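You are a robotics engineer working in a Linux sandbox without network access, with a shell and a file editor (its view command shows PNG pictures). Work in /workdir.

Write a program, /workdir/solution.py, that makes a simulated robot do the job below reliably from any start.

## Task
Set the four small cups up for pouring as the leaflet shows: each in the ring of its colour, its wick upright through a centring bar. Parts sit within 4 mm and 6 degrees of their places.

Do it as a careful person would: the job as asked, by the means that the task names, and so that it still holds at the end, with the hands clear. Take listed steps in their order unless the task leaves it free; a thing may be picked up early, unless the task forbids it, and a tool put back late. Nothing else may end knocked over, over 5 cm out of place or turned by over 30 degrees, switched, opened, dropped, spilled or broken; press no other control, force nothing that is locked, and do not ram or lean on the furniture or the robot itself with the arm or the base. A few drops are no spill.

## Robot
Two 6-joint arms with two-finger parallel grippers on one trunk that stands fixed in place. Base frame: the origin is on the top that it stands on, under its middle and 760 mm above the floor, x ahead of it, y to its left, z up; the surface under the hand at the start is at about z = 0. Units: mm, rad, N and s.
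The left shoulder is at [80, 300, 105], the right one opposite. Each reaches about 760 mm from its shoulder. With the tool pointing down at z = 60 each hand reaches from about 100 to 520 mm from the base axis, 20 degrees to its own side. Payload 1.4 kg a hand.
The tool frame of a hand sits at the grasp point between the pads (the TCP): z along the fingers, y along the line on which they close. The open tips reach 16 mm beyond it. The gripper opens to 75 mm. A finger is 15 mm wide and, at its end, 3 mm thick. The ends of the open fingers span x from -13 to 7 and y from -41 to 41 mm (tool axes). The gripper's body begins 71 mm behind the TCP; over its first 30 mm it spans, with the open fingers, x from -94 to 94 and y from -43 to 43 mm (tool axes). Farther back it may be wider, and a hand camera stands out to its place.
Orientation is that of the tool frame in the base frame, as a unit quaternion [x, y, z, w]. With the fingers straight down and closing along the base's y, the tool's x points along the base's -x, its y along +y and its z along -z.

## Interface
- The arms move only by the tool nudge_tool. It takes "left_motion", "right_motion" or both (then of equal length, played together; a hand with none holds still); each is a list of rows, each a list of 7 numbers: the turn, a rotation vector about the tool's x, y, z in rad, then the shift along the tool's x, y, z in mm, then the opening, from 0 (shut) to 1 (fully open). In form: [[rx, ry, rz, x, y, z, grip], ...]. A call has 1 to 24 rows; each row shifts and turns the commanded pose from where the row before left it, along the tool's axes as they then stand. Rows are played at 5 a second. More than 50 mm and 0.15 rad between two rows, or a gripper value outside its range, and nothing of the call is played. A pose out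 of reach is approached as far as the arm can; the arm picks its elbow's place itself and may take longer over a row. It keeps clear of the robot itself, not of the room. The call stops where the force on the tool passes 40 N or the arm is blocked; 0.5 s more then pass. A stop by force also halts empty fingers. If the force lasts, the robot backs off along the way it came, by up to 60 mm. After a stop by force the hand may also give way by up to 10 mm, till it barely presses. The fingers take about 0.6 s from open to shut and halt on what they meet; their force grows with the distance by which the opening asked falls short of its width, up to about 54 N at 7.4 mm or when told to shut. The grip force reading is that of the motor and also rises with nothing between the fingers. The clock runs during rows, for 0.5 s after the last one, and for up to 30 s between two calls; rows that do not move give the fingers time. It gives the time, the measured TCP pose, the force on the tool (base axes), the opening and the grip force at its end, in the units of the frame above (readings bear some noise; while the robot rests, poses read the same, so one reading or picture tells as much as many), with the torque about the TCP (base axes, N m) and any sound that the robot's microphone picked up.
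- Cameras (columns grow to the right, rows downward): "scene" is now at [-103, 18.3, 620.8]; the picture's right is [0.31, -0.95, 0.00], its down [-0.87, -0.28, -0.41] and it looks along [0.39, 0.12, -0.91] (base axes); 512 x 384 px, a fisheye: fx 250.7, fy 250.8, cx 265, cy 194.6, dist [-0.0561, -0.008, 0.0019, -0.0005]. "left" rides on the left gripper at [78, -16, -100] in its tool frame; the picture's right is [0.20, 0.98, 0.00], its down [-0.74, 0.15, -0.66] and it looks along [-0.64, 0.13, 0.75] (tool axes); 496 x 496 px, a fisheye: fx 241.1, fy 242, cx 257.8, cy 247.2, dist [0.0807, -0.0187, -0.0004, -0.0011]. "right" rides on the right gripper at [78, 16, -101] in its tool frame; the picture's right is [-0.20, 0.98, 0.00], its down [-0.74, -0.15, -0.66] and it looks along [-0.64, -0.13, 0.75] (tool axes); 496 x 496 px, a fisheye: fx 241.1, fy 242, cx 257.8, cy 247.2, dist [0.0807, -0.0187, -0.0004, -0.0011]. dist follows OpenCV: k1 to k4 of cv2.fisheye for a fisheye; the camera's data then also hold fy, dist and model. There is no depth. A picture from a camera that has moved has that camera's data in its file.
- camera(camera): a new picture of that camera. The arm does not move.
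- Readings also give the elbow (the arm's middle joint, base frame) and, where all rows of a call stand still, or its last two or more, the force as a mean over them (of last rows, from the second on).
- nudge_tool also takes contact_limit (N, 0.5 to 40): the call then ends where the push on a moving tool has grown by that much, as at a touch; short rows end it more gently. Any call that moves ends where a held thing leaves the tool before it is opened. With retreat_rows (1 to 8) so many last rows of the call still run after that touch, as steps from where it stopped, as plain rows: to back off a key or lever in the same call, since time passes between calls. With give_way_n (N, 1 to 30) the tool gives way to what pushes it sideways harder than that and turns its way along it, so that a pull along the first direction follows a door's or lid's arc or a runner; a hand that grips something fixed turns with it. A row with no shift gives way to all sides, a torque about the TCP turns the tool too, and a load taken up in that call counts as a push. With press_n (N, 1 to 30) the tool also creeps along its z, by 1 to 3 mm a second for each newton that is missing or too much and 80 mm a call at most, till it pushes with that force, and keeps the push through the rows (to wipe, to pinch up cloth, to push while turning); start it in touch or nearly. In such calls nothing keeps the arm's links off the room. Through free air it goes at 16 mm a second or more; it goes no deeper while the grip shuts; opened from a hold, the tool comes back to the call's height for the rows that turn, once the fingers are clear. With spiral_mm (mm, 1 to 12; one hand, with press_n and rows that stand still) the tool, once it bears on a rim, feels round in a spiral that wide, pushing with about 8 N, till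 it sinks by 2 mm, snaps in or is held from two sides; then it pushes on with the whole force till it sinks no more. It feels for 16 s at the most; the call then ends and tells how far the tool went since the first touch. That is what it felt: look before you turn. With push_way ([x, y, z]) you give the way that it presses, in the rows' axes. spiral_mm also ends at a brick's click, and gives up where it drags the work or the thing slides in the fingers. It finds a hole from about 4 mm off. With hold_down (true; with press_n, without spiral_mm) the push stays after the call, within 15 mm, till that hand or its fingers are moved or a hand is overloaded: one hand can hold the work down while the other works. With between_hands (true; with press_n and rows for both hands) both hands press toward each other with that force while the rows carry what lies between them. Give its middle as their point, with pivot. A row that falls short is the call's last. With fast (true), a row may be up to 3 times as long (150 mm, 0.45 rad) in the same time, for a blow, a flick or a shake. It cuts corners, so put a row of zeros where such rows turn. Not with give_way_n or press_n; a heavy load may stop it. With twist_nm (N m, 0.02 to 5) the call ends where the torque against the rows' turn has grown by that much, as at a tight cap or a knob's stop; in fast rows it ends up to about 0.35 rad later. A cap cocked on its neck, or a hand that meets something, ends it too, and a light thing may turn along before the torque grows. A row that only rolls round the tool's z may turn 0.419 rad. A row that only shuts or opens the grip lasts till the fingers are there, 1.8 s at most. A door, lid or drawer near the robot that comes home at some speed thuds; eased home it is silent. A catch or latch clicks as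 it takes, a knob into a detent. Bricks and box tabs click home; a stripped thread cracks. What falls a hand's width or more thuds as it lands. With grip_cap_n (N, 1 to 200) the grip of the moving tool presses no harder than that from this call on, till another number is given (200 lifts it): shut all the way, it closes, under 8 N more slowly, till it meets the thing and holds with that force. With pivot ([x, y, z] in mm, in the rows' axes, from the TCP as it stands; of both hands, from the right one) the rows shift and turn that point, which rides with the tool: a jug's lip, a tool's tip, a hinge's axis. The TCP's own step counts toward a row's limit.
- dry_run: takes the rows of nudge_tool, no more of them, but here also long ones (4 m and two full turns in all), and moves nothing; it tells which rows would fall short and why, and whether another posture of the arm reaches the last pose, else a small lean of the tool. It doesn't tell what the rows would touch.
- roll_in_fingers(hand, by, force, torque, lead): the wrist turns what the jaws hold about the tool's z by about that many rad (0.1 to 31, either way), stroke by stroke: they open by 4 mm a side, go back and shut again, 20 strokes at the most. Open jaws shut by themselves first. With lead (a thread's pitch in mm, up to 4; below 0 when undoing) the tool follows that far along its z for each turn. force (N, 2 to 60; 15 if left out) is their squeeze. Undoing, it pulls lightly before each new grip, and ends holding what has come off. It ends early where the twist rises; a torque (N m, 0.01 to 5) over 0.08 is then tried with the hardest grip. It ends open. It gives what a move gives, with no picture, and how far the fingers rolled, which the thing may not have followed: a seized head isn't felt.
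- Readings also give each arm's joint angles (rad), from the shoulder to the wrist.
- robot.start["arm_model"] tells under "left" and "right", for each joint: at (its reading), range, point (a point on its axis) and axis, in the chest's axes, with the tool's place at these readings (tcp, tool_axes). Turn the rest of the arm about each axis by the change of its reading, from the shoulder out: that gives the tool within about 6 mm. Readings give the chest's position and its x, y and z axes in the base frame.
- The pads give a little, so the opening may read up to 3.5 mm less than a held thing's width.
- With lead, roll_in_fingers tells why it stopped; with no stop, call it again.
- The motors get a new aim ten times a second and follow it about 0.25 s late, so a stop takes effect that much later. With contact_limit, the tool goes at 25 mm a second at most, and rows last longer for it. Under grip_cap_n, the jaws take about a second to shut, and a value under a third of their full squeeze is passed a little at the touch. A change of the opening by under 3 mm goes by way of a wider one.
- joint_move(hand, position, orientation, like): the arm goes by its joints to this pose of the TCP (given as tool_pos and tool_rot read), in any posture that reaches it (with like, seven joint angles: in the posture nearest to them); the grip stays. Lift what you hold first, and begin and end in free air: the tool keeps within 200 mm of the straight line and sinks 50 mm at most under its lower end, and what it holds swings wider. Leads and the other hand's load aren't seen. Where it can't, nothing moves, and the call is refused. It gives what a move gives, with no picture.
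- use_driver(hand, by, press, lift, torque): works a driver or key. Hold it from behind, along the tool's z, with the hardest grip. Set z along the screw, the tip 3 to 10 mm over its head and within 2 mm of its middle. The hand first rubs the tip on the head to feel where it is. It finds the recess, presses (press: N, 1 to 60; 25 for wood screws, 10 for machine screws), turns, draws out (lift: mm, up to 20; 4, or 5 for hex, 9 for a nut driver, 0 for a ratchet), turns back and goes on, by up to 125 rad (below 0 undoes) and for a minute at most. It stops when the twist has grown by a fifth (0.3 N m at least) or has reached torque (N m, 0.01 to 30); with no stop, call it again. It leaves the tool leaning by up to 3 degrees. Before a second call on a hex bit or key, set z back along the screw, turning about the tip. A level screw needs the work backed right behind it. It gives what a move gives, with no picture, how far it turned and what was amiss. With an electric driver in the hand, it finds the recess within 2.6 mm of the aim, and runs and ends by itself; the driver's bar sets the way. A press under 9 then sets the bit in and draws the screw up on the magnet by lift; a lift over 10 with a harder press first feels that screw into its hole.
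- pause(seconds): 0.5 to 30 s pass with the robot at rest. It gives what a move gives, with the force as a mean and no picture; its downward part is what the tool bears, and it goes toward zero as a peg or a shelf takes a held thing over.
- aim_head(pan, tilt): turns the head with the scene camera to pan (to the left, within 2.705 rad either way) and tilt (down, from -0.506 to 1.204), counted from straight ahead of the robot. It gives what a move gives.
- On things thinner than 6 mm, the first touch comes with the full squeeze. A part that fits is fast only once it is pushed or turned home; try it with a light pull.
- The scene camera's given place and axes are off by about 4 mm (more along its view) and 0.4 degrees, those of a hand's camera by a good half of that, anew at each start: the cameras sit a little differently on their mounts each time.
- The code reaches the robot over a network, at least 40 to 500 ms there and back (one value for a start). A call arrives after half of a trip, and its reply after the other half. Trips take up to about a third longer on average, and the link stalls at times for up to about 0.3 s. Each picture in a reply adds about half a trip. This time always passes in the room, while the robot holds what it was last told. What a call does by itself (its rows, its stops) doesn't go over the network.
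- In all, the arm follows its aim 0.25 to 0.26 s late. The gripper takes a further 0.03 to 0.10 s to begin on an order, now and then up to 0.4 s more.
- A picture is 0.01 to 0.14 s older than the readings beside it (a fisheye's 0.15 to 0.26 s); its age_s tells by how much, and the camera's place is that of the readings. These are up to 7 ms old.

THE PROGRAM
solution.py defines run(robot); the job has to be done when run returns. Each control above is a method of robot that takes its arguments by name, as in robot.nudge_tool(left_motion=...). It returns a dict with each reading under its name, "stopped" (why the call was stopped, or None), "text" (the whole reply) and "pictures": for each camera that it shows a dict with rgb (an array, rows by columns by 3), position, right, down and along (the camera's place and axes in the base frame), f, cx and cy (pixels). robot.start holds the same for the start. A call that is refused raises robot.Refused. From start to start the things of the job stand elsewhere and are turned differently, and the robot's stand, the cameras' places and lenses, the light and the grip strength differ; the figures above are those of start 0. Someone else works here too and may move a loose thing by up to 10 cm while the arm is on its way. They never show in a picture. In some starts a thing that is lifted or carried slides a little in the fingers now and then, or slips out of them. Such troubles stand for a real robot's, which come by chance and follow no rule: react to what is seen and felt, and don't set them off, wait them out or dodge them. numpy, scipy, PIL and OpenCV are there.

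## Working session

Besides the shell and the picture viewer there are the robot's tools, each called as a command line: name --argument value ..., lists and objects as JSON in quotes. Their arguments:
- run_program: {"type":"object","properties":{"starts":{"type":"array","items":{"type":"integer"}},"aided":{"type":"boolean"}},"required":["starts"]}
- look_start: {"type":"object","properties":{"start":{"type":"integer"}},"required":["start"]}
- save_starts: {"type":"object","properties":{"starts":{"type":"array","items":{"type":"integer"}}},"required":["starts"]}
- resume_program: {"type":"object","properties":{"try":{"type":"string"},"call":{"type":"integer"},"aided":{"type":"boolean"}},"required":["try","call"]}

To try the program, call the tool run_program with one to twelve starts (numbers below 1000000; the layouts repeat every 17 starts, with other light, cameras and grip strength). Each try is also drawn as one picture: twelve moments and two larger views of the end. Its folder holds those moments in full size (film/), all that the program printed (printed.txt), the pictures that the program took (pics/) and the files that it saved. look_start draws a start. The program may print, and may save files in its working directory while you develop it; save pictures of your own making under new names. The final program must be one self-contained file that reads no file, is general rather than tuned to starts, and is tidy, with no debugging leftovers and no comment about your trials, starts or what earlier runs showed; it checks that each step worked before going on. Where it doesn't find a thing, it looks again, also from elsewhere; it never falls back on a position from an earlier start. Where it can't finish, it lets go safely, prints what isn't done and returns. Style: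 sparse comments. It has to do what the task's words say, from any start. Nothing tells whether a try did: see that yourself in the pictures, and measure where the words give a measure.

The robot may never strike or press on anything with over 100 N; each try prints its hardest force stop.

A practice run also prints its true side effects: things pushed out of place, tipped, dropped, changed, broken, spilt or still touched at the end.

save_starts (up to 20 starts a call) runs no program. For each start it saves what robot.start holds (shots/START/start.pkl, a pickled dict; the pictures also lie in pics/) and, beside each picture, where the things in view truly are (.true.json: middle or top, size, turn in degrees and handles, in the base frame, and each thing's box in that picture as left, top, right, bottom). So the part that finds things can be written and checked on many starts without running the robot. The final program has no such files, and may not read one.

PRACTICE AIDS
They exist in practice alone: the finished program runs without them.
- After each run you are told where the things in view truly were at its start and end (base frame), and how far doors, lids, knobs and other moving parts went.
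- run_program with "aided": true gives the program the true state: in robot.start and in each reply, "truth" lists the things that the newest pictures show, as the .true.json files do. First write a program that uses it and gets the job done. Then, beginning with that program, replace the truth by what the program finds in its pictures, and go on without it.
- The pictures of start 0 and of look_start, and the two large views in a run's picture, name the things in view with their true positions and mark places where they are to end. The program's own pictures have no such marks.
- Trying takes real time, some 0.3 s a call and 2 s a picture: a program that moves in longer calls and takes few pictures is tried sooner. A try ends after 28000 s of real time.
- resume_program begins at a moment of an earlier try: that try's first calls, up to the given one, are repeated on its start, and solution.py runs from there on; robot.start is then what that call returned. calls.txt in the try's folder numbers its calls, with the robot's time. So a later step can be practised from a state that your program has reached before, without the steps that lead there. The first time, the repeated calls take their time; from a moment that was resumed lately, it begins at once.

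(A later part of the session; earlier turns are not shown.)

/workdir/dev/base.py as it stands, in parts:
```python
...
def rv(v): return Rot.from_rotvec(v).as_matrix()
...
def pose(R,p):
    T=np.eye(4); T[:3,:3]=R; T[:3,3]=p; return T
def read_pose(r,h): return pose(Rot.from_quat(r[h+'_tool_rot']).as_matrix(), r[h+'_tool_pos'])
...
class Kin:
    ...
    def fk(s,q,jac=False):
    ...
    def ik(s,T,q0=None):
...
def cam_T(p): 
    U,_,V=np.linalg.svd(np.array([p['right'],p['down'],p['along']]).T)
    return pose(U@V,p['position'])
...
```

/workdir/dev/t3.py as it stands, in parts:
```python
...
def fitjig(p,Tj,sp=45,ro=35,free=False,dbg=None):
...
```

run_program --starts '[0,3,4,6,7,9,10,11,13,14,15,16]' --aided true

```text
start 0: the program ran to its end; ended at 67 s after 77 calls; force stops 0; side effects: none; picture: runs/007_start0/film.png
truly, at the start (base frame, mm): pouring jig middle [256.0, 93.0, 14.0], turned -91.0 degrees; small casting cup middle [201.0, 283.0, 40.0], turned 160.0 degrees; short waxed wick middle [220.0, -198.0, 52.0], turned -90.0 degrees; wick centring bar middle [197.0, -121.0, 15.0], turned -139.0 degrees; small casting cup middle [207.0, 380.0, 40.0], turned 94.0 degrees; short waxed wick middle [280.0, -198.0, 52.0], turned -90.0 degrees; wick centring bar middle [340.0, -70.0, 15.0], turned -179.0 degrees; small casting cup middle [322.0, 265.0, 40.0], turned -161.0 degrees; short waxed wick middle [340.0, -198.0, 52.0], turned -90.0 degrees; wick centring bar middle [421.0, 75.0, 6.0], turned 63.0 degrees; small casting cup middle [477.0, 359.0, 35.0], turned -140.0 degrees; short waxed wick middle [400.0, -198.0, 52.0], turned -90.0 degrees; wick centring bar middle [420.0, -135.0, 15.0], turned 58.0 degrees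; steel wax pitcher middle [413.0, -426.0, 48.0], turned 60.0 degrees; casting cup board middle [309.0, 345.0, 5.0], turned -96.0 degrees; left hot plate heat dial middle [523.0, -395.0, 43.0], turned to 210.0 degrees (shut 210.0, open 0.0)
truly, at the end (base frame, mm): pouring jig middle [256.0, 93.0, 14.0], turned -91.0 degrees; small casting cup middle [201.0, 283.0, 40.0], turned 160.0 degrees; short waxed wick middle [220.0, -198.0, 52.0], turned -90.0 degrees; wick centring bar middle [197.0, -121.0, 15.0], turned -139.0 degrees; small casting cup middle [207.0, 380.0, 40.0], turned 94.0 degrees; short waxed wick middle [280.0, -198.0, 52.0], turned -90.0 degrees; wick centring bar middle [340.0, -70.0, 15.0], turned -179.0 degrees; small casting cup middle [322.0, 265.0, 40.0], turned -161.0 degrees; wick centring bar middle [421.0, 75.0, 6.0], turned 63.0 degrees; small casting cup middle [477.0, 359.0, 35.0], turned -140.0 degrees; wick centring bar middle [420.0, -135.0, 15.0], turned 58.0 degrees; sponge middle [25.0, -530.0, 16.0]; candle snuffer middle [58.0, -670.0, 15.0], turned 174.0 degrees; wick bar board middle [310.0, -140.0, 5.0], turned -90.0 degrees; trivet middle [250.0, -610.0, 9.0], turned -85.0 degrees; casting cup board middle [309.0, 345.0, 5.0], turned -96.0 degrees
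truly, parts that move: left hot plate heat dial turns from 210 (shut) to 0 (open) degrees: 210 at the start, 210 to 210 on the way, 210 at the end

start 3: the program ran to its end; ended at 103 s after 77 calls; force stops 0; side effects: none; picture: runs/007_start3/film.png
truly, at the start (base frame, mm): pouring jig middle [274.0, 117.0, 14.0], turned -92.0 degrees; small casting cup middle [382.0, 301.0, 40.0], turned 169.0 degrees; short waxed wick middle [232.0, -180.0, 52.0], turned -88.0 degrees; wick centring bar middle [182.0, -124.0, 12.0], turned -23.0 degrees; small casting cup middle [491.0, 379.0, 25.0], turned -26.0 degrees; short waxed wick middle [292.0, -178.0, 52.0], turned -88.0 degrees; wick centring bar middle [450.0, -229.0, 11.0], turned 61.0 degrees; small casting cup middle [183.0, 464.0, 40.0], turned -157.0 degrees; short waxed wick middle [352.0, -176.0, 52.0], turned -88.0 degrees; wick centring bar middle [373.0, -265.0, 6.0], turned 45.0 degrees; small casting cup middle [334.0, 411.0, 40.0], turned -110.0 degrees; short waxed wick middle [412.0, -175.0, 52.0], turned -88.0 degrees; wick centring bar middle [428.0, -108.0, 15.0], turned 67.0 degrees; steel wax pitcher middle [413.0, -426.0, 48.0], turned 60.0 degrees; casting cup board middle [305.0, 378.0, 5.0], turned -92.0 degrees; left hot plate heat dial middle [523.0, -395.0, 43.0], turned to 210.0 degrees (shut 210.0, open 0.0)
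truly, at the end (base frame, mm): pouring jig middle [274.0, 117.0, 14.0], turned -92.0 degrees; small casting cup middle [382.0, 301.0, 40.0], turned 169.0 degrees; short waxed wick middle [232.0, -180.0, 52.0], turned -88.0 degrees; wick centring bar middle [182.0, -124.0, 12.0], turned -23.0 degrees; small casting cup middle [491.0, 379.0, 25.0], turned -26.0 degrees; short waxed wick middle [292.0, -178.0, 52.0], turned -88.0 degrees; wick centring bar middle [450.0, -229.0, 11.0], turned 61.0 degrees; short waxed wick middle [352.0, -176.0, 52.0], turned -88.0 degrees; wick centring bar middle [373.0, -265.0, 6.0], turned 45.0 degrees; small casting cup middle [334.0, 411.0, 40.0], turned -110.0 degrees; wick centring bar middle [428.0, -108.0, 15.0], turned 67.0 degrees; sponge middle [25.0, -530.0, 16.0]; candle snuffer middle [58.0, -670.0, 15.0], turned 174.0 degrees; wick bar board middle [321.0, -119.0, 5.0], turned -88.0 degrees; trivet middle [250.0, -610.0, 9.0], turned -85.0 degrees; casting cup board middle [305.0, 378.0, 5.0], turned -92.0 degrees
truly, parts that move: left hot plate heat dial turns from 210 (shut) to 0 (open) degrees: 210 at the start, 210 to 210 on the way, 210 at the end

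start 4: the program ran to its end; ended at 90 s after 76 calls; force stops 0; side effects: none; picture: runs/007_start4/film.png
truly, at the start (base frame, mm): pouring jig middle [241.0, -212.0, 14.0], turned -87.0 degrees; small casting cup middle [212.0, 12.0, 40.0], turned 38.0 degrees; short waxed wick middle [220.0, -498.0, 52.0], turned -90.0 degrees; wick centring bar middle [68.0, -514.0, 6.0], turned -56.0 degrees; small casting cup middle [244.0, 146.0, 40.0], turned 76.0 degrees; short waxed wick middle [280.0, -498.0, 52.0], turned -90.0 degrees; wick centring bar middle [174.0, -461.0, 13.0], turned 4.0 degrees; small casting cup middle [459.0, 78.0, 36.0], turned 29.0 degrees; short waxed wick middle [340.0, -498.0, 52.0], turned -90.0 degrees; wick centring bar middle [323.0, -554.0, 8.0], turned -7.0 degrees; small casting cup middle [407.0, 234.0, 26.0], turned -4.0 degrees; wick centring bar middle [494.0, -504.0, 6.0], turned -55.0 degrees; craft stick middle [382.0, 265.0, 1.0], turned -66.0 degrees; craft stick middle [337.0, 297.0, 1.0], turned -81.0 degrees; craft stick middle [312.0, 269.0, 1.0], turned -88.0 degrees; craft stick middle [297.0, 291.0, 1.0], turned -90.0 degrees
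truly, at the end (base frame, mm): pouring jig middle [241.0, -212.0, 14.0], turned -87.0 degrees; small casting cup middle [212.0, 12.0, 40.0], turned 38.0 degrees; short waxed wick middle [220.0, -498.0, 52.0], turned -90.0 degrees; wick centring bar middle [68.0, -514.0, 6.0], turned -56.0 degrees; small casting cup middle [244.0, 146.0, 40.0], turned 76.0 degrees; short waxed wick middle [280.0, -498.0, 52.0], turned -90.0 degrees; wick centring bar middle [174.0, -461.0, 13.0], turned 4.0 degrees; small casting cup middle [459.0, 78.0, 36.0], turned 29.0 degrees; short waxed wick middle [340.0, -498.0, 52.0], turned -90.0 degrees; wick centring bar middle [323.0, -554.0, 8.0], turned -7.0 degrees; small casting cup middle [407.0, 234.0, 26.0], turned -4.0 degrees; short waxed wick middle [400.0, -498.0, 52.0], turned -90.0 degrees; wick centring bar middle [494.0, -504.0, 6.0], turned -55.0 degrees; kitchen scale tare button middle [-36.0, 575.0, 19.0], slid to -0.0 (shut 0.0, open 2.0); kitchen scale middle [50.0, 630.0, 9.0], turned -90.0 degrees; wax pellet tub middle [245.0, 640.0, 55.0], turned -70.0 degrees
truly, parts that move: kitchen scale tare button slides from 0 (shut) to 2 (open) mm: -0 at the start, -0 to -0 on the way, -0 at the end

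start 6: the program ran to its end; ended at 70 s after 77 calls; force stops 0; side effects: none; picture: runs/007_start6/film.png
truly, at the start (base frame, mm): pouring jig middle [216.0, -165.0, 14.0], turned -84.0 degrees; small casting cup middle [427.0, 56.0, 40.0], turned 173.0 degrees; short waxed wick middle [216.0, -490.0, 52.0], turned -91.0 degrees; wick centring bar middle [27.0, -463.0, 6.0], turned 101.0 degrees; small casting cup middle [146.0, -7.0, 25.0], turned -82.0 degrees; short waxed wick middle [276.0, -492.0, 52.0], turned -91.0 degrees; wick centring bar middle [328.0, -412.0, 15.0], turned -13.0 degrees; small casting cup middle [264.0, 135.0, 40.0], turned 144.0 degrees; short waxed wick middle [336.0, -493.0, 52.0], turned -91.0 degrees; wick centring bar middle [510.0, -418.0, 6.0], turned 153.0 degrees; small casting cup middle [415.0, 147.0, 40.0], turned -77.0 degrees; wick centring bar middle [405.0, -415.0, 15.0], turned -82.0 degrees; craft stick middle [382.0, 265.0, 1.0], turned -66.0 degrees; craft stick middle [337.0, 297.0, 1.0], turned -81.0 degrees; craft stick middle [312.0, 269.0, 1.0], turned -88.0 degrees; craft stick middle [297.0, 291.0, 1.0], turned -90.0 degrees
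truly, at the end (base frame, mm): pouring jig middle [216.0, -165.0, 14.0], turned -84.0 degrees; small casting cup middle [427.0, 56.0, 40.0], turned 173.0 degrees; short waxed wick middle [216.0, -490.0, 52.0], turned -91.0 degrees; wick centring bar middle [27.0, -463.0, 6.0], turned 101.0 degrees; small casting cup middle [146.0, -7.0, 25.0], turned -82.0 degrees; wick centring bar middle [328.0, -412.0, 15.0], turned -13.0 degrees; small casting cup middle [264.0, 135.0, 40.0], turned 144.0 degrees; short waxed wick middle [336.0, -493.0, 52.0], turned -91.0 degrees; wick centring bar middle [510.0, -418.0, 6.0], turned 153.0 degrees; small casting cup middle [415.0, 147.0, 40.0], turned -77.0 degrees; short waxed wick middle [396.0, -495.0, 52.0], turned -91.0 degrees; wick centring bar middle [405.0, -415.0, 15.0], turned -82.0 degrees; kitchen scale tare button middle [-36.0, 575.0, 19.0], slid to -0.0 (shut 0.0, open 2.0); kitchen scale middle [50.0, 630.0, 9.0], turned -90.0 degrees; wax pellet tub middle [245.0, 640.0, 55.0], turned -70.0 degrees; casting cup board middle [322.0, 67.0, 5.0], turned -85.0 degrees
truly, parts that move: kitchen scale tare button slides from 0 (shut) to 2 (open) mm: -0 at the start, -0 to -0 on the way, -0 at the end

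start 7: the program ran to its end; ended at 69 s after 76 calls; force stops 0; side effects: none; picture: runs/007_start7/film.png
truly, at the start (base frame, mm): pouring jig middle [268.0, -169.0, 14.0], turned -87.0 degrees; small casting cup middle [273.0, 65.0, 40.0], turned -82.0 degrees; short waxed wick middle [220.0, -498.0, 52.0], turned -90.0 degrees; wick centring bar middle [39.0, -496.0, 6.0], turned -46.0 degrees; small casting cup middle [187.0, 207.0, 25.0], turned 174.0 degrees; short waxed wick middle [280.0, -498.0, 52.0], turned -90.0 degrees; wick centring bar middle [177.0, -420.0, 14.0], turned -148.0 degrees; small casting cup middle [389.0, -10.0, 40.0], turned 65.0 degrees; wick centring bar middle [395.0, -415.0, 15.0], turned 143.0 degrees; small casting cup middle [366.0, 131.0, 40.0], turned 171.0 degrees; wick centring bar middle [489.0, -443.0, 6.0], turned 136.0 degrees; craft stick middle [382.0, 265.0, 1.0], turned -66.0 degrees; craft stick middle [337.0, 297.0, 1.0], turned -81.0 degrees; craft stick middle [312.0, 269.0, 1.0], turned -88.0 degrees; craft stick middle [297.0, 291.0, 1.0], turned -90.0 degrees; steel wax pitcher middle [527.0, 306.0, 48.0], turned 10.0 degrees
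truly, at the end (base frame, mm): pouring jig middle [268.0, -169.0, 14.0], turned -87.0 degrees; small casting cup middle [273.0, 65.0, 40.0], turned -82.0 degrees; wick centring bar middle [39.0, -496.0, 6.0], turned -46.0 degrees; small casting cup middle [187.0, 207.0, 25.0], turned 174.0 degrees; wick centring bar middle [177.0, -420.0, 14.0], turned -148.0 degrees; small casting cup middle [389.0, -10.0, 40.0], turned 65.0 degrees; short waxed wick middle [340.0, -498.0, 52.0], turned -90.0 degrees; wick centring bar middle [395.0, -415.0, 15.0], turned 143.0 degrees; small casting cup middle [366.0, 131.0, 40.0], turned 171.0 degrees; short waxed wick middle [400.0, -498.0, 52.0], turned -90.0 degrees; wick centring bar middle [489.0, -443.0, 6.0], turned 136.0 degrees; kitchen scale tare button middle [-36.0, 575.0, 19.0], slid to -0.0 (shut 0.0, open 2.0); kitchen scale middle [50.0, 630.0, 9.0], turned -90.0 degrees; wax pellet tub middle [245.0, 640.0, 55.0], turned -70.0 degrees; casting cup board middle [288.0, 53.0, 5.0], turned -89.0 degrees; wick bar board middle [310.0, -440.0, 5.0], turned -90.0 degrees
truly, parts that move: kitchen scale tare button slides from 0 (shut) to 2 (open) mm: -0 at the start, -0 to -0 on the way, -0 at the end

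start 9: the program ran to its end; ended at 89 s after 76 calls; force stops 0; side effects: none; picture: runs/007_start9/film.png
truly, at the start (base frame, mm): pouring jig middle [260.0, -174.0, 14.0], turned -96.0 degrees; small casting cup middle [172.0, -9.0, 40.0], turned -85.0 degrees; short waxed wick middle [220.0, -498.0, 52.0], turned -90.0 degrees; wick centring bar middle [81.0, -547.0, 6.0], turned 76.0 degrees; small casting cup middle [222.0, 118.0, 40.0], turned -95.0 degrees; short waxed wick middle [280.0, -498.0, 52.0], turned -90.0 degrees; wick centring bar middle [387.0, -461.0, 15.0], turned -179.0 degrees; small casting cup middle [380.0, 42.0, 40.0], turned -32.0 degrees; wick centring bar middle [438.0, -365.0, 15.0], turned 83.0 degrees; small casting cup middle [329.0, 215.0, 25.0], turned -156.0 degrees; wick centring bar middle [490.0, -552.0, 6.0], turned 4.0 degrees; craft stick middle [382.0, 265.0, 1.0], turned -66.0 degrees; craft stick middle [337.0, 297.0, 1.0], turned -81.0 degrees; craft stick middle [312.0, 269.0, 1.0], turned -88.0 degrees; craft stick middle [297.0, 291.0, 1.0], turned -90.0 degrees; steel wax pitcher middle [527.0, 306.0, 48.0], turned 10.0 degrees
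truly, at the end (base frame, mm): pouring jig middle [260.0, -174.0, 14.0], turned -96.0 degrees; small casting cup middle [172.0, -9.0, 40.0], turned -85.0 degrees; short waxed wick middle [220.0, -498.0, 52.0], turned -90.0 degrees; wick centring bar middle [81.0, -547.0, 6.0], turned 76.0 degrees; small casting cup middle [222.0, 118.0, 40.0], turned -95.0 degrees; short waxed wick middle [280.0, -498.0, 52.0], turned -90.0 degrees; wick centring bar middle [387.0, -461.0, 15.0], turned -179.0 degrees; small casting cup middle [380.0, 42.0, 40.0], turned -32.0 degrees; wick centring bar middle [438.0, -365.0, 15.0], turned 83.0 degrees; small casting cup middle [329.0, 215.0, 25.0], turned -156.0 degrees; short waxed wick middle [400.0, -498.0, 52.0], turned -90.0 degrees; wick centring bar middle [490.0, -552.0, 6.0], turned 4.0 degrees; kitchen scale tare button middle [-36.0, 575.0, 19.0], slid to -0.0 (shut 0.0, open 2.0); kitchen scale middle [50.0, 630.0, 9.0], turned -90.0 degrees; wax pellet tub middle [245.0, 640.0, 55.0], turned -70.0 degrees; casting cup board middle [301.0, 61.0, 5.0], turned -90.0 degrees
truly, parts that move: kitchen scale tare button slides from 0 (shut) to 2 (open) mm: -0 at the start, -0 to -0 on the way, -0 at the end

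start 10: the program ran to its end; ended at 89 s after 77 calls; force stops 0; side effects: none; picture: runs/007_start10/film.png
truly, at the start (base frame, mm): pouring jig middle [219.0, 129.0, 14.0], turned -105.0 degrees; small casting cup middle [252.0, 347.0, 40.0], turned 101.0 degrees; short waxed wick middle [220.0, -198.0, 52.0], turned -90.0 degrees; wick centring bar middle [189.0, -130.0, 15.0], turned 175.0 degrees; small casting cup middle [241.0, 461.0, 40.0], turned 21.0 degrees; short waxed wick middle [280.0, -198.0, 52.0], turned -90.0 degrees; wick centring bar middle [306.0, -127.0, 15.0], turned -95.0 degrees; small casting cup middle [393.0, 298.0, 40.0], turned 2.0 degrees; short waxed wick middle [340.0, -198.0, 52.0], turned -90.0 degrees; wick centring bar middle [385.0, -257.0, 8.0], turned 162.0 degrees; small casting cup middle [426.0, 456.0, 40.0], turned 15.0 degrees; short waxed wick middle [400.0, -198.0, 52.0], turned -90.0 degrees; wick centring bar middle [457.0, -53.0, 8.0], turned -86.0 degrees; steel wax pitcher middle [413.0, -426.0, 48.0], turned 60.0 degrees; casting cup board middle [309.0, 366.0, 5.0], turned -90.0 degrees; left hot plate heat dial middle [523.0, -395.0, 43.0], turned to 210.0 degrees (shut 210.0, open 0.0)
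truly, at the end (base frame, mm): pouring jig middle [219.0, 129.0, 14.0], turned -105.0 degrees; small casting cup middle [252.0, 347.0, 40.0], turned 101.0 degrees; short waxed wick middle [220.0, -198.0, 52.0], turned -90.0 degrees; wick centring bar middle [189.0, -130.0, 15.0], turned 175.0 degrees; small casting cup middle [241.0, 461.0, 40.0], turned 21.0 degrees; short waxed wick middle [280.0, -198.0, 52.0], turned -90.0 degrees; wick centring bar middle [306.0, -127.0, 15.0], turned -95.0 degrees; small casting cup middle [393.0, 298.0, 40.0], turned 2.0 degrees; wick centring bar middle [385.0, -257.0, 8.0], turned 162.0 degrees; small casting cup middle [426.0, 456.0, 40.0], turned 15.0 degrees; wick centring bar middle [457.0, -53.0, 8.0], turned -86.0 degrees; sponge middle [25.0, -530.0, 16.0]; candle snuffer middle [58.0, -670.0, 15.0], turned 174.0 degrees; trivet middle [250.0, -610.0, 9.0], turned -85.0 degrees; casting cup board middle [309.0, 366.0, 5.0], turned -90.0 degrees; wick bar board middle [310.0, -140.0, 5.0], turned -90.0 degrees
truly, parts that move: left hot plate heat dial turns from 210 (shut) to 0 (open) degrees: 210 at the start, 210 to 210 on the way, 210 at the end

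start 11: the program ran to its end; ended at 90 s after 77 calls; force stops 0; side effects: none; picture: runs/007_start11/film.png
truly, at the start (base frame, mm): pouring jig middle [247.0, 119.0, 14.0], turned -80.0 degrees; small casting cup middle [267.0, 293.0, 40.0], turned -85.0 degrees; short waxed wick middle [219.0, -196.0, 52.0], turned -87.0 degrees; wick centring bar middle [74.0, -117.0, 6.0], turned -88.0 degrees; small casting cup middle [193.0, 421.0, 40.0], turned 127.0 degrees; short waxed wick middle [278.0, -193.0, 52.0], turned -87.0 degrees; wick centring bar middle [273.0, -95.0, 15.0], turned -92.0 degrees; small casting cup middle [489.0, 363.0, 25.0], turned -91.0 degrees; short waxed wick middle [338.0, -189.0, 52.0], turned -87.0 degrees; wick centring bar middle [333.0, -91.0, 15.0], turned -85.0 degrees; small casting cup middle [367.0, 526.0, 25.0], turned 13.0 degrees; short waxed wick middle [398.0, -186.0, 52.0], turned -87.0 degrees; wick centring bar middle [414.0, -106.0, 15.0], turned 6.0 degrees; steel wax pitcher middle [413.0, -426.0, 48.0], turned 60.0 degrees; casting cup board middle [310.0, 370.0, 5.0], turned -90.0 degrees; left hot plate heat dial middle [523.0, -395.0, 43.0], turned to 210.0 degrees (shut 210.0, open 0.0)
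truly, at the end (base frame, mm): pouring jig middle [247.0, 119.0, 14.0], turned -80.0 degrees; small casting cup middle [267.0, 293.0, 40.0], turned -85.0 degrees; short waxed wick middle [219.0, -196.0, 52.0], turned -87.0 degrees; wick centring bar middle [74.0, -117.0, 6.0], turned -88.0 degrees; small casting cup middle [193.0, 421.0, 40.0], turned 127.0 degrees; short waxed wick middle [278.0, -193.0, 52.0], turned -87.0 degrees; wick centring bar middle [273.0, -95.0, 15.0], turned -92.0 degrees; small casting cup middle [489.0, 363.0, 25.0], turned -91.0 degrees; wick centring bar middle [333.0, -91.0, 15.0], turned -85.0 degrees; small casting cup middle [367.0, 526.0, 25.0], turned 13.0 degrees; wick centring bar middle [414.0, -106.0, 15.0], turned 6.0 degrees; sponge middle [25.0, -530.0, 16.0]; candle snuffer middle [58.0, -670.0, 15.0], turned 174.0 degrees; trivet middle [250.0, -610.0, 9.0], turned -85.0 degrees; casting cup board middle [310.0, 370.0, 5.0], turned -90.0 degrees; wick bar board middle [305.0, -133.0, 5.0], turned -87.0 degrees
truly, parts that move: left hot plate heat dial turns from 210 (shut) to 0 (open) degrees: 210 at the start, 210 to 210 on the way, 210 at the end

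start 13: the program ran to its end; ended at 82 s after 77 calls; force stops 0; side effects: none; picture: runs/007_start13/film.png
truly, at the start (base frame, mm): pouring jig middle [223.0, 109.0, 14.0], turned -116.0 degrees; small casting cup middle [301.0, 330.0, 40.0], turned 167.0 degrees; short waxed wick middle [220.0, -198.0, 52.0], turned -90.0 degrees; wick centring bar middle [44.0, -153.0, 6.0], turned 1.0 degrees; small casting cup middle [185.0, 447.0, 40.0], turned 28.0 degrees; short waxed wick middle [280.0, -198.0, 52.0], turned -90.0 degrees; wick centring bar middle [344.0, -238.0, 15.0], turned 174.0 degrees; small casting cup middle [161.0, 291.0, 36.0], turned 162.0 degrees; short waxed wick middle [340.0, -198.0, 52.0], turned -90.0 degrees; wick centring bar middle [437.0, -85.0, 15.0], turned -82.0 degrees; small casting cup middle [492.0, 439.0, 25.0], turned 100.0 degrees; short waxed wick middle [400.0, -198.0, 52.0], turned -90.0 degrees; wick centring bar middle [500.0, -153.0, 6.0], turned -121.0 degrees; steel wax pitcher middle [413.0, -426.0, 48.0], turned 60.0 degrees; casting cup board middle [310.0, 370.0, 5.0], turned -90.0 degrees; wick bar board middle [310.0, -140.0, 5.0], turned -90.0 degrees
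truly, at the end (base frame, mm): pouring jig middle [223.0, 109.0, 14.0], turned -116.0 degrees; small casting cup middle [301.0, 330.0, 40.0], turned 167.0 degrees; short waxed wick middle [220.0, -198.0, 52.0], turned -90.0 degrees; wick centring bar middle [44.0, -153.0, 6.0], turned 1.0 degrees; small casting cup middle [185.0, 447.0, 40.0], turned 28.0 degrees; wick centring bar middle [344.0, -238.0, 15.0], turned 174.0 degrees; small casting cup middle [161.0, 291.0, 36.0], turned 162.0 degrees; wick centring bar middle [437.0, -85.0, 15.0], turned -82.0 degrees; small casting cup middle [492.0, 439.0, 25.0], turned 100.0 degrees; wick centring bar middle [500.0, -153.0, 6.0], turned -121.0 degrees; sponge middle [25.0, -530.0, 16.0]; candle snuffer middle [58.0, -670.0, 15.0], turned 174.0 degrees; trivet middle [250.0, -610.0, 9.0], turned -85.0 degrees; wick bar board middle [310.0, -140.0, 5.0], turned -90.0 degrees; casting cup board middle [310.0, 370.0, 5.0], turned -90.0 degrees; wicking leaflet middle [589.0, 139.0, 133.0], turned -85.0 degrees

start 14: the program ran to its end; ended at 70 s after 77 calls; force stops 0; side effects: none; picture: runs/007_start14/film.png
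truly, at the start (base frame, mm): pouring jig middle [230.0, 107.0, 14.0], turned -106.0 degrees; small casting cup middle [237.0, 299.0, 40.0], turned 35.0 degrees; short waxed wick middle [221.0, -187.0, 52.0], turned -94.0 degrees; wick centring bar middle [43.0, -122.0, 6.0], turned 82.0 degrees; small casting cup middle [230.0, 429.0, 40.0], turned 78.0 degrees; short waxed wick middle [281.0, -191.0, 52.0], turned -94.0 degrees; wick centring bar middle [263.0, -83.0, 15.0], turned 142.0 degrees; small casting cup middle [493.0, 431.0, 25.0], turned -87.0 degrees; short waxed wick middle [341.0, -195.0, 52.0], turned -94.0 degrees; wick centring bar middle [437.0, -97.0, 15.0], turned 148.0 degrees; small casting cup middle [328.0, 519.0, 25.0], turned -6.0 degrees; short waxed wick middle [401.0, -198.0, 52.0], turned -94.0 degrees; wick centring bar middle [490.0, -224.0, 6.0], turned -4.0 degrees; steel wax pitcher middle [413.0, -426.0, 48.0], turned 60.0 degrees; casting cup board middle [307.0, 364.0, 5.0], turned -89.0 degrees; left hot plate heat dial middle [523.0, -395.0, 43.0], turned to 210.0 degrees (shut 210.0, open 0.0)
truly, at the end (base frame, mm): pouring jig middle [230.0, 107.0, 14.0], turned -106.0 degrees; small casting cup middle [237.0, 299.0, 40.0], turned 35.0 degrees; short waxed wick middle [221.0, -187.0, 52.0], turned -94.0 degrees; wick centring bar middle [43.0, -122.0, 6.0], turned 82.0 degrees; small casting cup middle [230.0, 429.0, 40.0], turned 78.0 degrees; short waxed wick middle [281.0, -191.0, 52.0], turned -94.0 degrees; wick centring bar middle [263.0, -83.0, 15.0], turned 142.0 degrees; small casting cup middle [493.0, 431.0, 25.0], turned -87.0 degrees; wick centring bar middle [437.0, -97.0, 15.0], turned 148.0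 degrees; small casting cup middle [328.0, 519.0, 25.0], turned -6.0 degrees; wick centring bar middle [490.0, -224.0, 6.0], turned -4.0 degrees; sponge middle [25.0, -530.0, 16.0]; candle snuffer middle [58.0, -670.0, 15.0], turned 174.0 degrees; trivet middle [250.0, -610.0, 9.0], turned -85.0 degrees; wick bar board middle [315.0, -135.0, 5.0], turned -94.0 degrees; casting cup board middle [307.0, 364.0, 5.0], turned -89.0 degrees
truly, parts that move: left hot plate heat dial turns from 210 (shut) to 0 (open) degrees: 210 at the start, 210 to 210 on the way, 210 at the end

start 15: the program ran to its end; ended at 71 s after 77 calls; force stops 0; side effects: none; picture: runs/007_start15/film.png
truly, at the start (base frame, mm): pouring jig middle [251.0, -151.0, 14.0], turned -89.0 degrees; small casting cup middle [143.0, 96.0, 25.0], turned -82.0 degrees; short waxed wick middle [218.0, -507.0, 52.0], turned -89.0 degrees; wick centring bar middle [96.0, -463.0, 6.0], turned -167.0 degrees; small casting cup middle [143.0, 1.0, 25.0], turned 85.0 degrees; short waxed wick middle [278.0, -505.0, 52.0], turned -89.0 degrees; wick centring bar middle [439.0, -450.0, 14.0], turned 0.0 degrees; small casting cup middle [406.0, 18.0, 40.0], turned -57.0 degrees; short waxed wick middle [338.0, -504.0, 52.0], turned -89.0 degrees; wick centring bar middle [356.0, -393.0, 15.0], turned 48.0 degrees; small casting cup middle [414.0, 147.0, 40.0], turned 174.0 degrees; short waxed wick middle [398.0, -503.0, 52.0], turned -89.0 degrees; wick centring bar middle [391.0, -258.0, 6.0], turned -86.0 degrees; craft stick middle [382.0, 265.0, 1.0], turned -66.0 degrees; craft stick middle [337.0, 297.0, 1.0], turned -81.0 degrees; craft stick middle [312.0,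 269.0, 1.0], turned -88.0 degrees
truly, at the end (base frame, mm): pouring jig middle [251.0, -151.0, 14.0], turned -89.0 degrees; small casting cup middle [143.0, 96.0, 25.0], turned -82.0 degrees; wick centring bar middle [96.0, -463.0, 6.0], turned -167.0 degrees; small casting cup middle [143.0, 1.0, 25.0], turned 85.0 degrees; short waxed wick middle [278.0, -505.0, 52.0], turned -89.0 degrees; wick centring bar middle [439.0, -450.0, 14.0], turned 0.0 degrees; small casting cup middle [406.0, 18.0, 40.0], turned -57.0 degrees; wick centring bar middle [356.0, -393.0, 15.0], turned 48.0 degrees; small casting cup middle [414.0, 147.0, 40.0], turned 174.0 degrees; short waxed wick middle [398.0, -503.0, 52.0], turned -89.0 degrees; wick centring bar middle [391.0, -258.0, 6.0], turned -86.0 degrees; kitchen scale tare button middle [-36.0, 575.0, 19.0], slid to -0.0 (shut 0.0, open 2.0); kitchen scale middle [50.0, 630.0, 9.0], turned -90.0 degrees; wax pellet tub middle [245.0, 640.0, 55.0], turned -70.0 degrees; casting cup board middle [332.0, 70.0, 5.0], turned -92.0 degrees; wick bar board middle [307.0, -447.0, 5.0], turned -89.0 degrees
truly, parts that move: kitchen scale tare button slides from 0 (shut) to 2 (open) mm: -0 at the start, -0 to -0 on the way, -0 at the end

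start 16: the program ran to its end; ended at 75 s after 77 calls; force stops 0; side effects: none; picture: runs/007_start16/film.png
truly, at the start (base frame, mm): pouring jig middle [226.0, -18.0, 14.0], turned -79.0 degrees; small casting cup middle [140.0, 161.0, 25.0], turned -93.0 degrees; short waxed wick middle [220.0, -348.0, 52.0], turned -90.0 degrees; wick centring bar middle [170.0, -249.0, 11.0], turned -114.0 degrees; small casting cup middle [139.0, 296.0, 25.0], turned -94.0 degrees; short waxed wick middle [280.0, -348.0, 52.0], turned -90.0 degrees; wick centring bar middle [408.0, -399.0, 11.0], turned -166.0 degrees; small casting cup middle [436.0, 177.0, 40.0], turned -95.0 degrees; short waxed wick middle [340.0, -348.0, 52.0], turned -90.0 degrees; wick centring bar middle [399.0, -243.0, 15.0], turned 52.0 degrees; small casting cup middle [333.0, 294.0, 40.0], turned -24.0 degrees; short waxed wick middle [400.0, -348.0, 52.0], turned -90.0 degrees; wick centring bar middle [460.0, -230.0, 6.0], turned -92.0 degrees; wick bar board middle [310.0, -290.0, 5.0], turned -90.0 degrees; casting cup board middle [323.0, 213.0, 5.0], turned -91.0 degrees; craft stick middle [382.0, 415.0, 1.0], turned -66.0 degrees
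truly, at the end (base frame, mm): pouring jig middle [226.0, -18.0, 14.0], turned -79.0 degrees; small casting cup middle [140.0, 161.0, 25.0], turned -93.0 degrees; wick centring bar middle [170.0, -249.0, 11.0], turned -114.0 degrees; small casting cup middle [139.0, 296.0, 25.0], turned -94.0 degrees; wick centring bar middle [408.0, -399.0, 11.0], turned -166.0 degrees; small casting cup middle [436.0, 177.0, 40.0], turned -95.0 degrees; wick centring bar middle [399.0, -243.0, 15.0], turned 52.0 degrees; small casting cup middle [333.0, 294.0, 40.0], turned -24.0 degrees; wick centring bar middle [460.0, -230.0, 6.0], turned -92.0 degrees; kitchen scale tare button middle [-36.0, 725.0, 19.0], slid to -0.0 (shut 0.0, open 2.0); casting cup board middle [323.0, 213.0, 5.0], turned -91.0 degrees; craft stick middle [270.0, 435.0, 1.0], turned -92.0 degrees; craft stick middle [282.0, 424.0, 1.0], turned -91.0 degrees; kitchen scale middle [50.0, 780.0, 9.0], turned -90.0 degrees; craft stick middle [297.0, 441.0, 1.0], turned -90.0 degrees; wick bar board middle [310.0, -290.0, 5.0], turned -90.0 degrees
truly, parts that move: kitchen scale tare button slides from 0 (shut) to 2 (open) mm: -0 at the start, -0 to -0 on the way, -0 at the end
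```

```bash
cd /workdir; stat -c '%y %n' runs/007_start*/log.pkl | sort; sed -n 11,25p /tmp/top.log; df -h . | tail -1
```

```text
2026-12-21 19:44:15.573915547 +0000 runs/007_start6/log.pkl
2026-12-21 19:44:18.293915547 +0000 runs/007_start14/log.pkl
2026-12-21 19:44:24.861915547 +0000 runs/007_start4/log.pkl
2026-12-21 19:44:29.989915547 +0000 runs/007_start9/log.pkl
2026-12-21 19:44:46.997915547 +0000 runs/007_start7/log.pkl
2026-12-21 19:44:54.601915547 +0000 runs/007_start0/log.pkl
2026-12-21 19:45:06.293915547 +0000 runs/007_start13/log.pkl
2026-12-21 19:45:24.189915547 +0000 runs/007_start11/log.pkl
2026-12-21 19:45:24.589915547 +0000 runs/007_start15/log.pkl
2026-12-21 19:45:27.021915547 +0000 runs/007_start16/log.pkl
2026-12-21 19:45:44.509915547 +0000 runs/007_start10/log.pkl
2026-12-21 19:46:00.265915547 +0000 runs/007_start3/log.pkl
19:39:47
%Cpu(s):  0.0 us,  0.0 sy,  0.0 ni,100.0 id,  0.0 wa,  0.0 hi,  0.0 si,  0.0 st 
    1 root      10 -10   61732  10896   9108 S   0.0   0.3   0:04.52 process_a+
    2 root      20   0       0      0      0 S   0.0   0.0   0:00.00 kthreadd
    3 root      20   0       0      0      0 S   0.0   0.0   0:00.00 pool_work+
19:40:07
%Cpu(s):  0.0 us,  0.0 sy,  0.0 ni,100.0 id,  0.0 wa,  0.0 hi,  0.0 si,  0.0 st 
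    1 root      10 -10   61732  10896   9108 S   0.0   0.3   0:04.53 process_a+
    2 root      20   0       0      0      0 S   0.0   0.0   0:00.00 kthreadd
    3 root      20   0       0      0      0 S   0.0   0.0   0:00.00 pool_work+
19:40:27
%Cpu(s):  0.0 us,  2.4 sy,  0.0 ni, 97.6 id,  0.0 wa,  0.0 hi,  0.0 si,  0.0 st 
    1 root      10 -10   61732  10896   9108 S   0.0   0.3   0:04.53 process_a+
    2 root      20   0       0      0      0 S   0.0   0.0   0:00.00 kthreadd
    3 root      20   0       0      0      0 S   0.0   0.0   0:00.00 pool_work+
/dev/vda        252G  2.1G   80G   3% /
```

```bash
cd /workdir/dev
cat ../runs/007_start*/printed.txt | head; cat > t6.py <<'E'
from t3 import *
import glob
E0=[[],[],[]]
for f in sorted(glob.glob('../runs/007_start*/log.pkl')):
    L=pickle.load(open(f,'rb')); s=f.split('/')[2]
    sv=[e for e in L['log'] if e['tag'].startswith('servo')]; h=sv[0]['h']; K=Kin(L['start'],h)
    for e in sv: E0[int(e['tag'][-1])].append(np.r_[K.fk(e['q'])[:3,3]-K.fk(e['qt'])[:3,3],(e['q']-e['qt'])*1e3])
    jig=[t for t in L['start']['truth'] if t['name']=='pouring jig'][0]
    Tj=pose(rv([0,0,np.radians(jig['yaw'])]),[*jig['centre'][:2],28])
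    X=np.linalg.inv(read_pose(L['start'],h))@cam_T(L['start']['pictures'][h])
    D=[]
    for e in L['log']:
        if e['tag']=='sweep':
            T=fitjig(e['p'],Tj,sp=47.25,ro=35.9)[0]; qt,_=K.ik(T@np.linalg.inv(X),e['q']); D.append((e['qc'],e['q'],qt))
    D=np.array(D); D=(D-D.mean(0))*1e3; pickle.dump(D,open(f'sw_{s}.pkl','wb'))
    im=np.full((200,1200,3),255,np.uint8)
    for j in range(6):
        for k,col in ((1,(255,0,0)),(2,(0,0,255))):
            P=np.c_[200*j+100+D[:,0,j]*1.7,100-D[:,k,j]*2.7].astype(np.int32); cv2.polylines(im,[P],False,col,1,cv2.LINE_AA)
            for p in P: cv2.circle(im,tuple(p),2,col,-1)
    cv2.imwrite(f'sw_{s}.png',im)
for k in range(3): print(k,'rms',np.sqrt((np.array(E0[k])**2).mean(0)),'max',abs(np.array(E0[k])).max(0))
cv2.imwrite('m.png',np.vstack([cv2.imread(f) for f in sorted(glob.glob('sw_*.png'))[:6]]))
E
python t6.py
```

```text
0 rms [ 1.33  1.25  1.04  3.65  5.1   4.78  4.19 10.01  7.88] max [ 3.33  4.38  3.88  7.6  13.53 15.27 10.34 29.22 23.63]
1 rms [0.85 0.75 1.   2.81 3.39 2.78 2.09 3.93 2.85] max [ 2.59  1.86  4.37  7.31 13.53  6.6   5.29 14.28  7.23]
2 rms [0.65 0.59 0.82 1.97 2.6  2.57 1.58 1.92 2.5 ] max [ 1.61  1.41  3.75  4.56 11.53  7.79  4.23  5.04  6.44]
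```

View /workdir/dev/m.png

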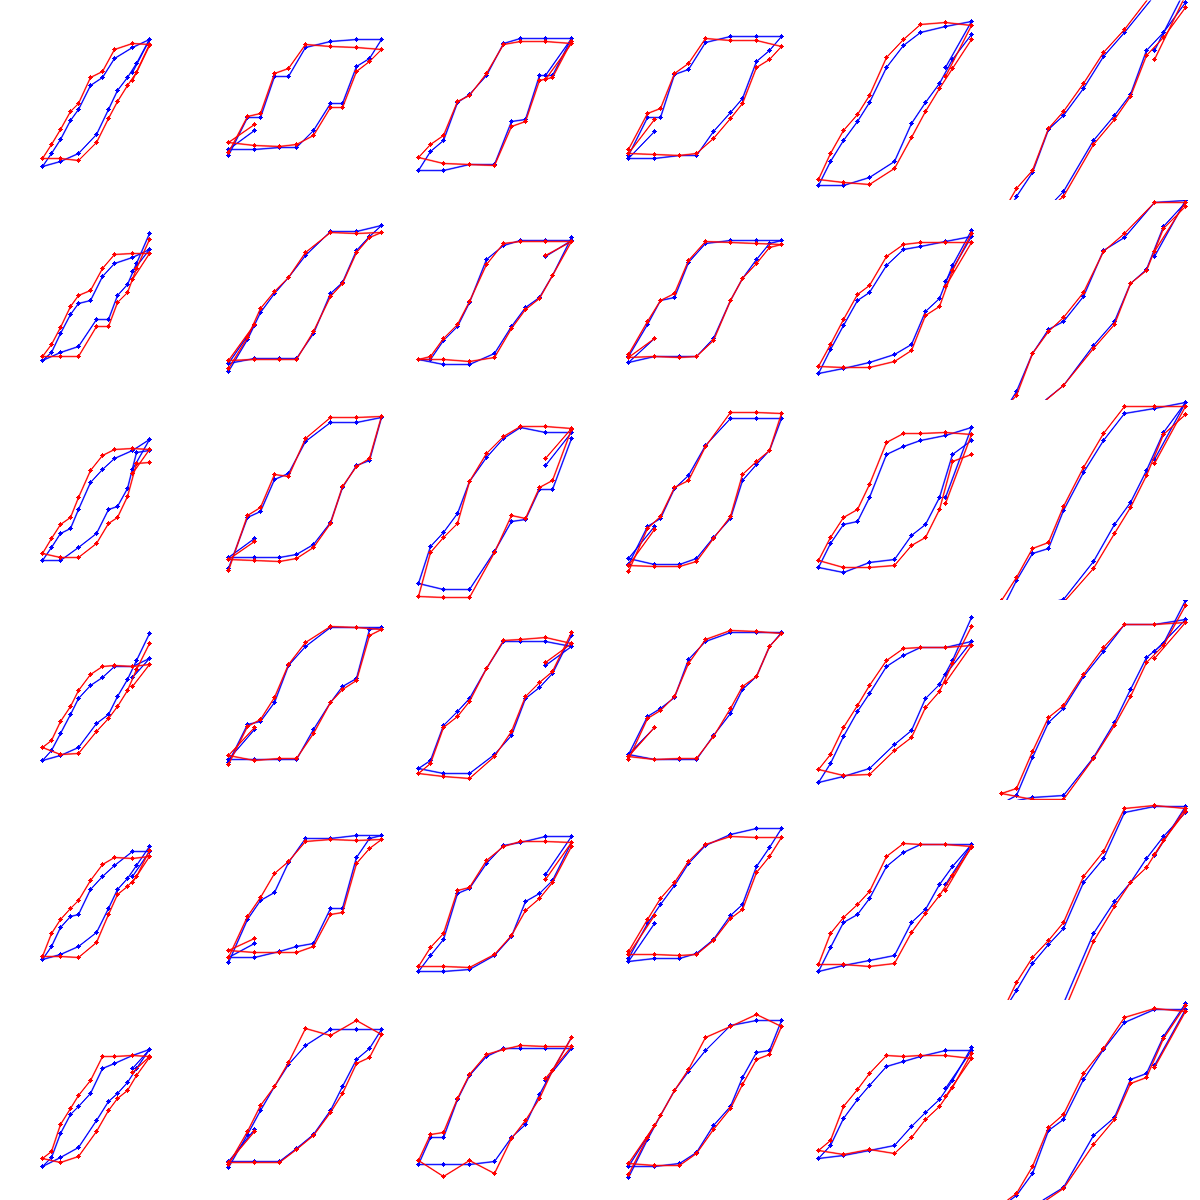

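```bash
cd /workdir/dev; cat > t7.py <<'E'
from base import *
import glob
ims=[]
for s in (13,15):
    L=pickle.load(open(f'../runs/007_start{s}/log.pkl','rb'))
    sv=[e for e in L['log'] if e['tag'].startswith('s') and 'p' in e and e['h']!='scene'][-5:]
    for e in (sv[0],sv[2]):
        print(e['h'],e['r'][e['h']+'_width'])
        im=(255*(e['p']['rgb'][170:496,60:460,::-1]/255.)**.6).astype(np.uint8)
        im=cv2.resize(im,None,fx=2.25,fy=2.25,interpolation=cv2.INTER_CUBIC)
        for x in range(100,460,50): cv2.putText(im,str(x),(int((x-60+.5)*2.25),12),0,.4,(0,0,255)); im[::8,int((x-60+.5)*2.25)]=(0,0,255)
        for y in range(200,496,50): cv2.putText(im,str(y),(0,int((y-170+.5)*2.25)),0,.4,(0,0,255)); im[int((y-170+.5)*2.25),::8]=(0,0,255)
        ims.append(im)
cv2.imwrite('m.png',np.vstack([np.hstack(ims[:2]),np.hstack(ims[2:])]))
im=cv2.imread('../runs/005_start10/pics/030_left.png')[::-1,::-1][120:280,180:330]; im2=cv2.imread('../runs/005_start10/pics/033_left.png')[::-1,::-1][110:270,200:350];im3=cv2.imread('../runs/005_start10/pics/026_left.png')[::-1,::-1][130:290,170:320]
cv2.imwrite('m2.png',cv2.resize((255*(np.hstack([im,im2,im3])/255.)**.5).astype(np.uint8),None,fx=3.5,fy=3.5,interpolation=cv2.INTER_CUBIC))
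E
python t7.py
```

```text
left 75.0
left 19.1
right 74.8
right 19.4
```

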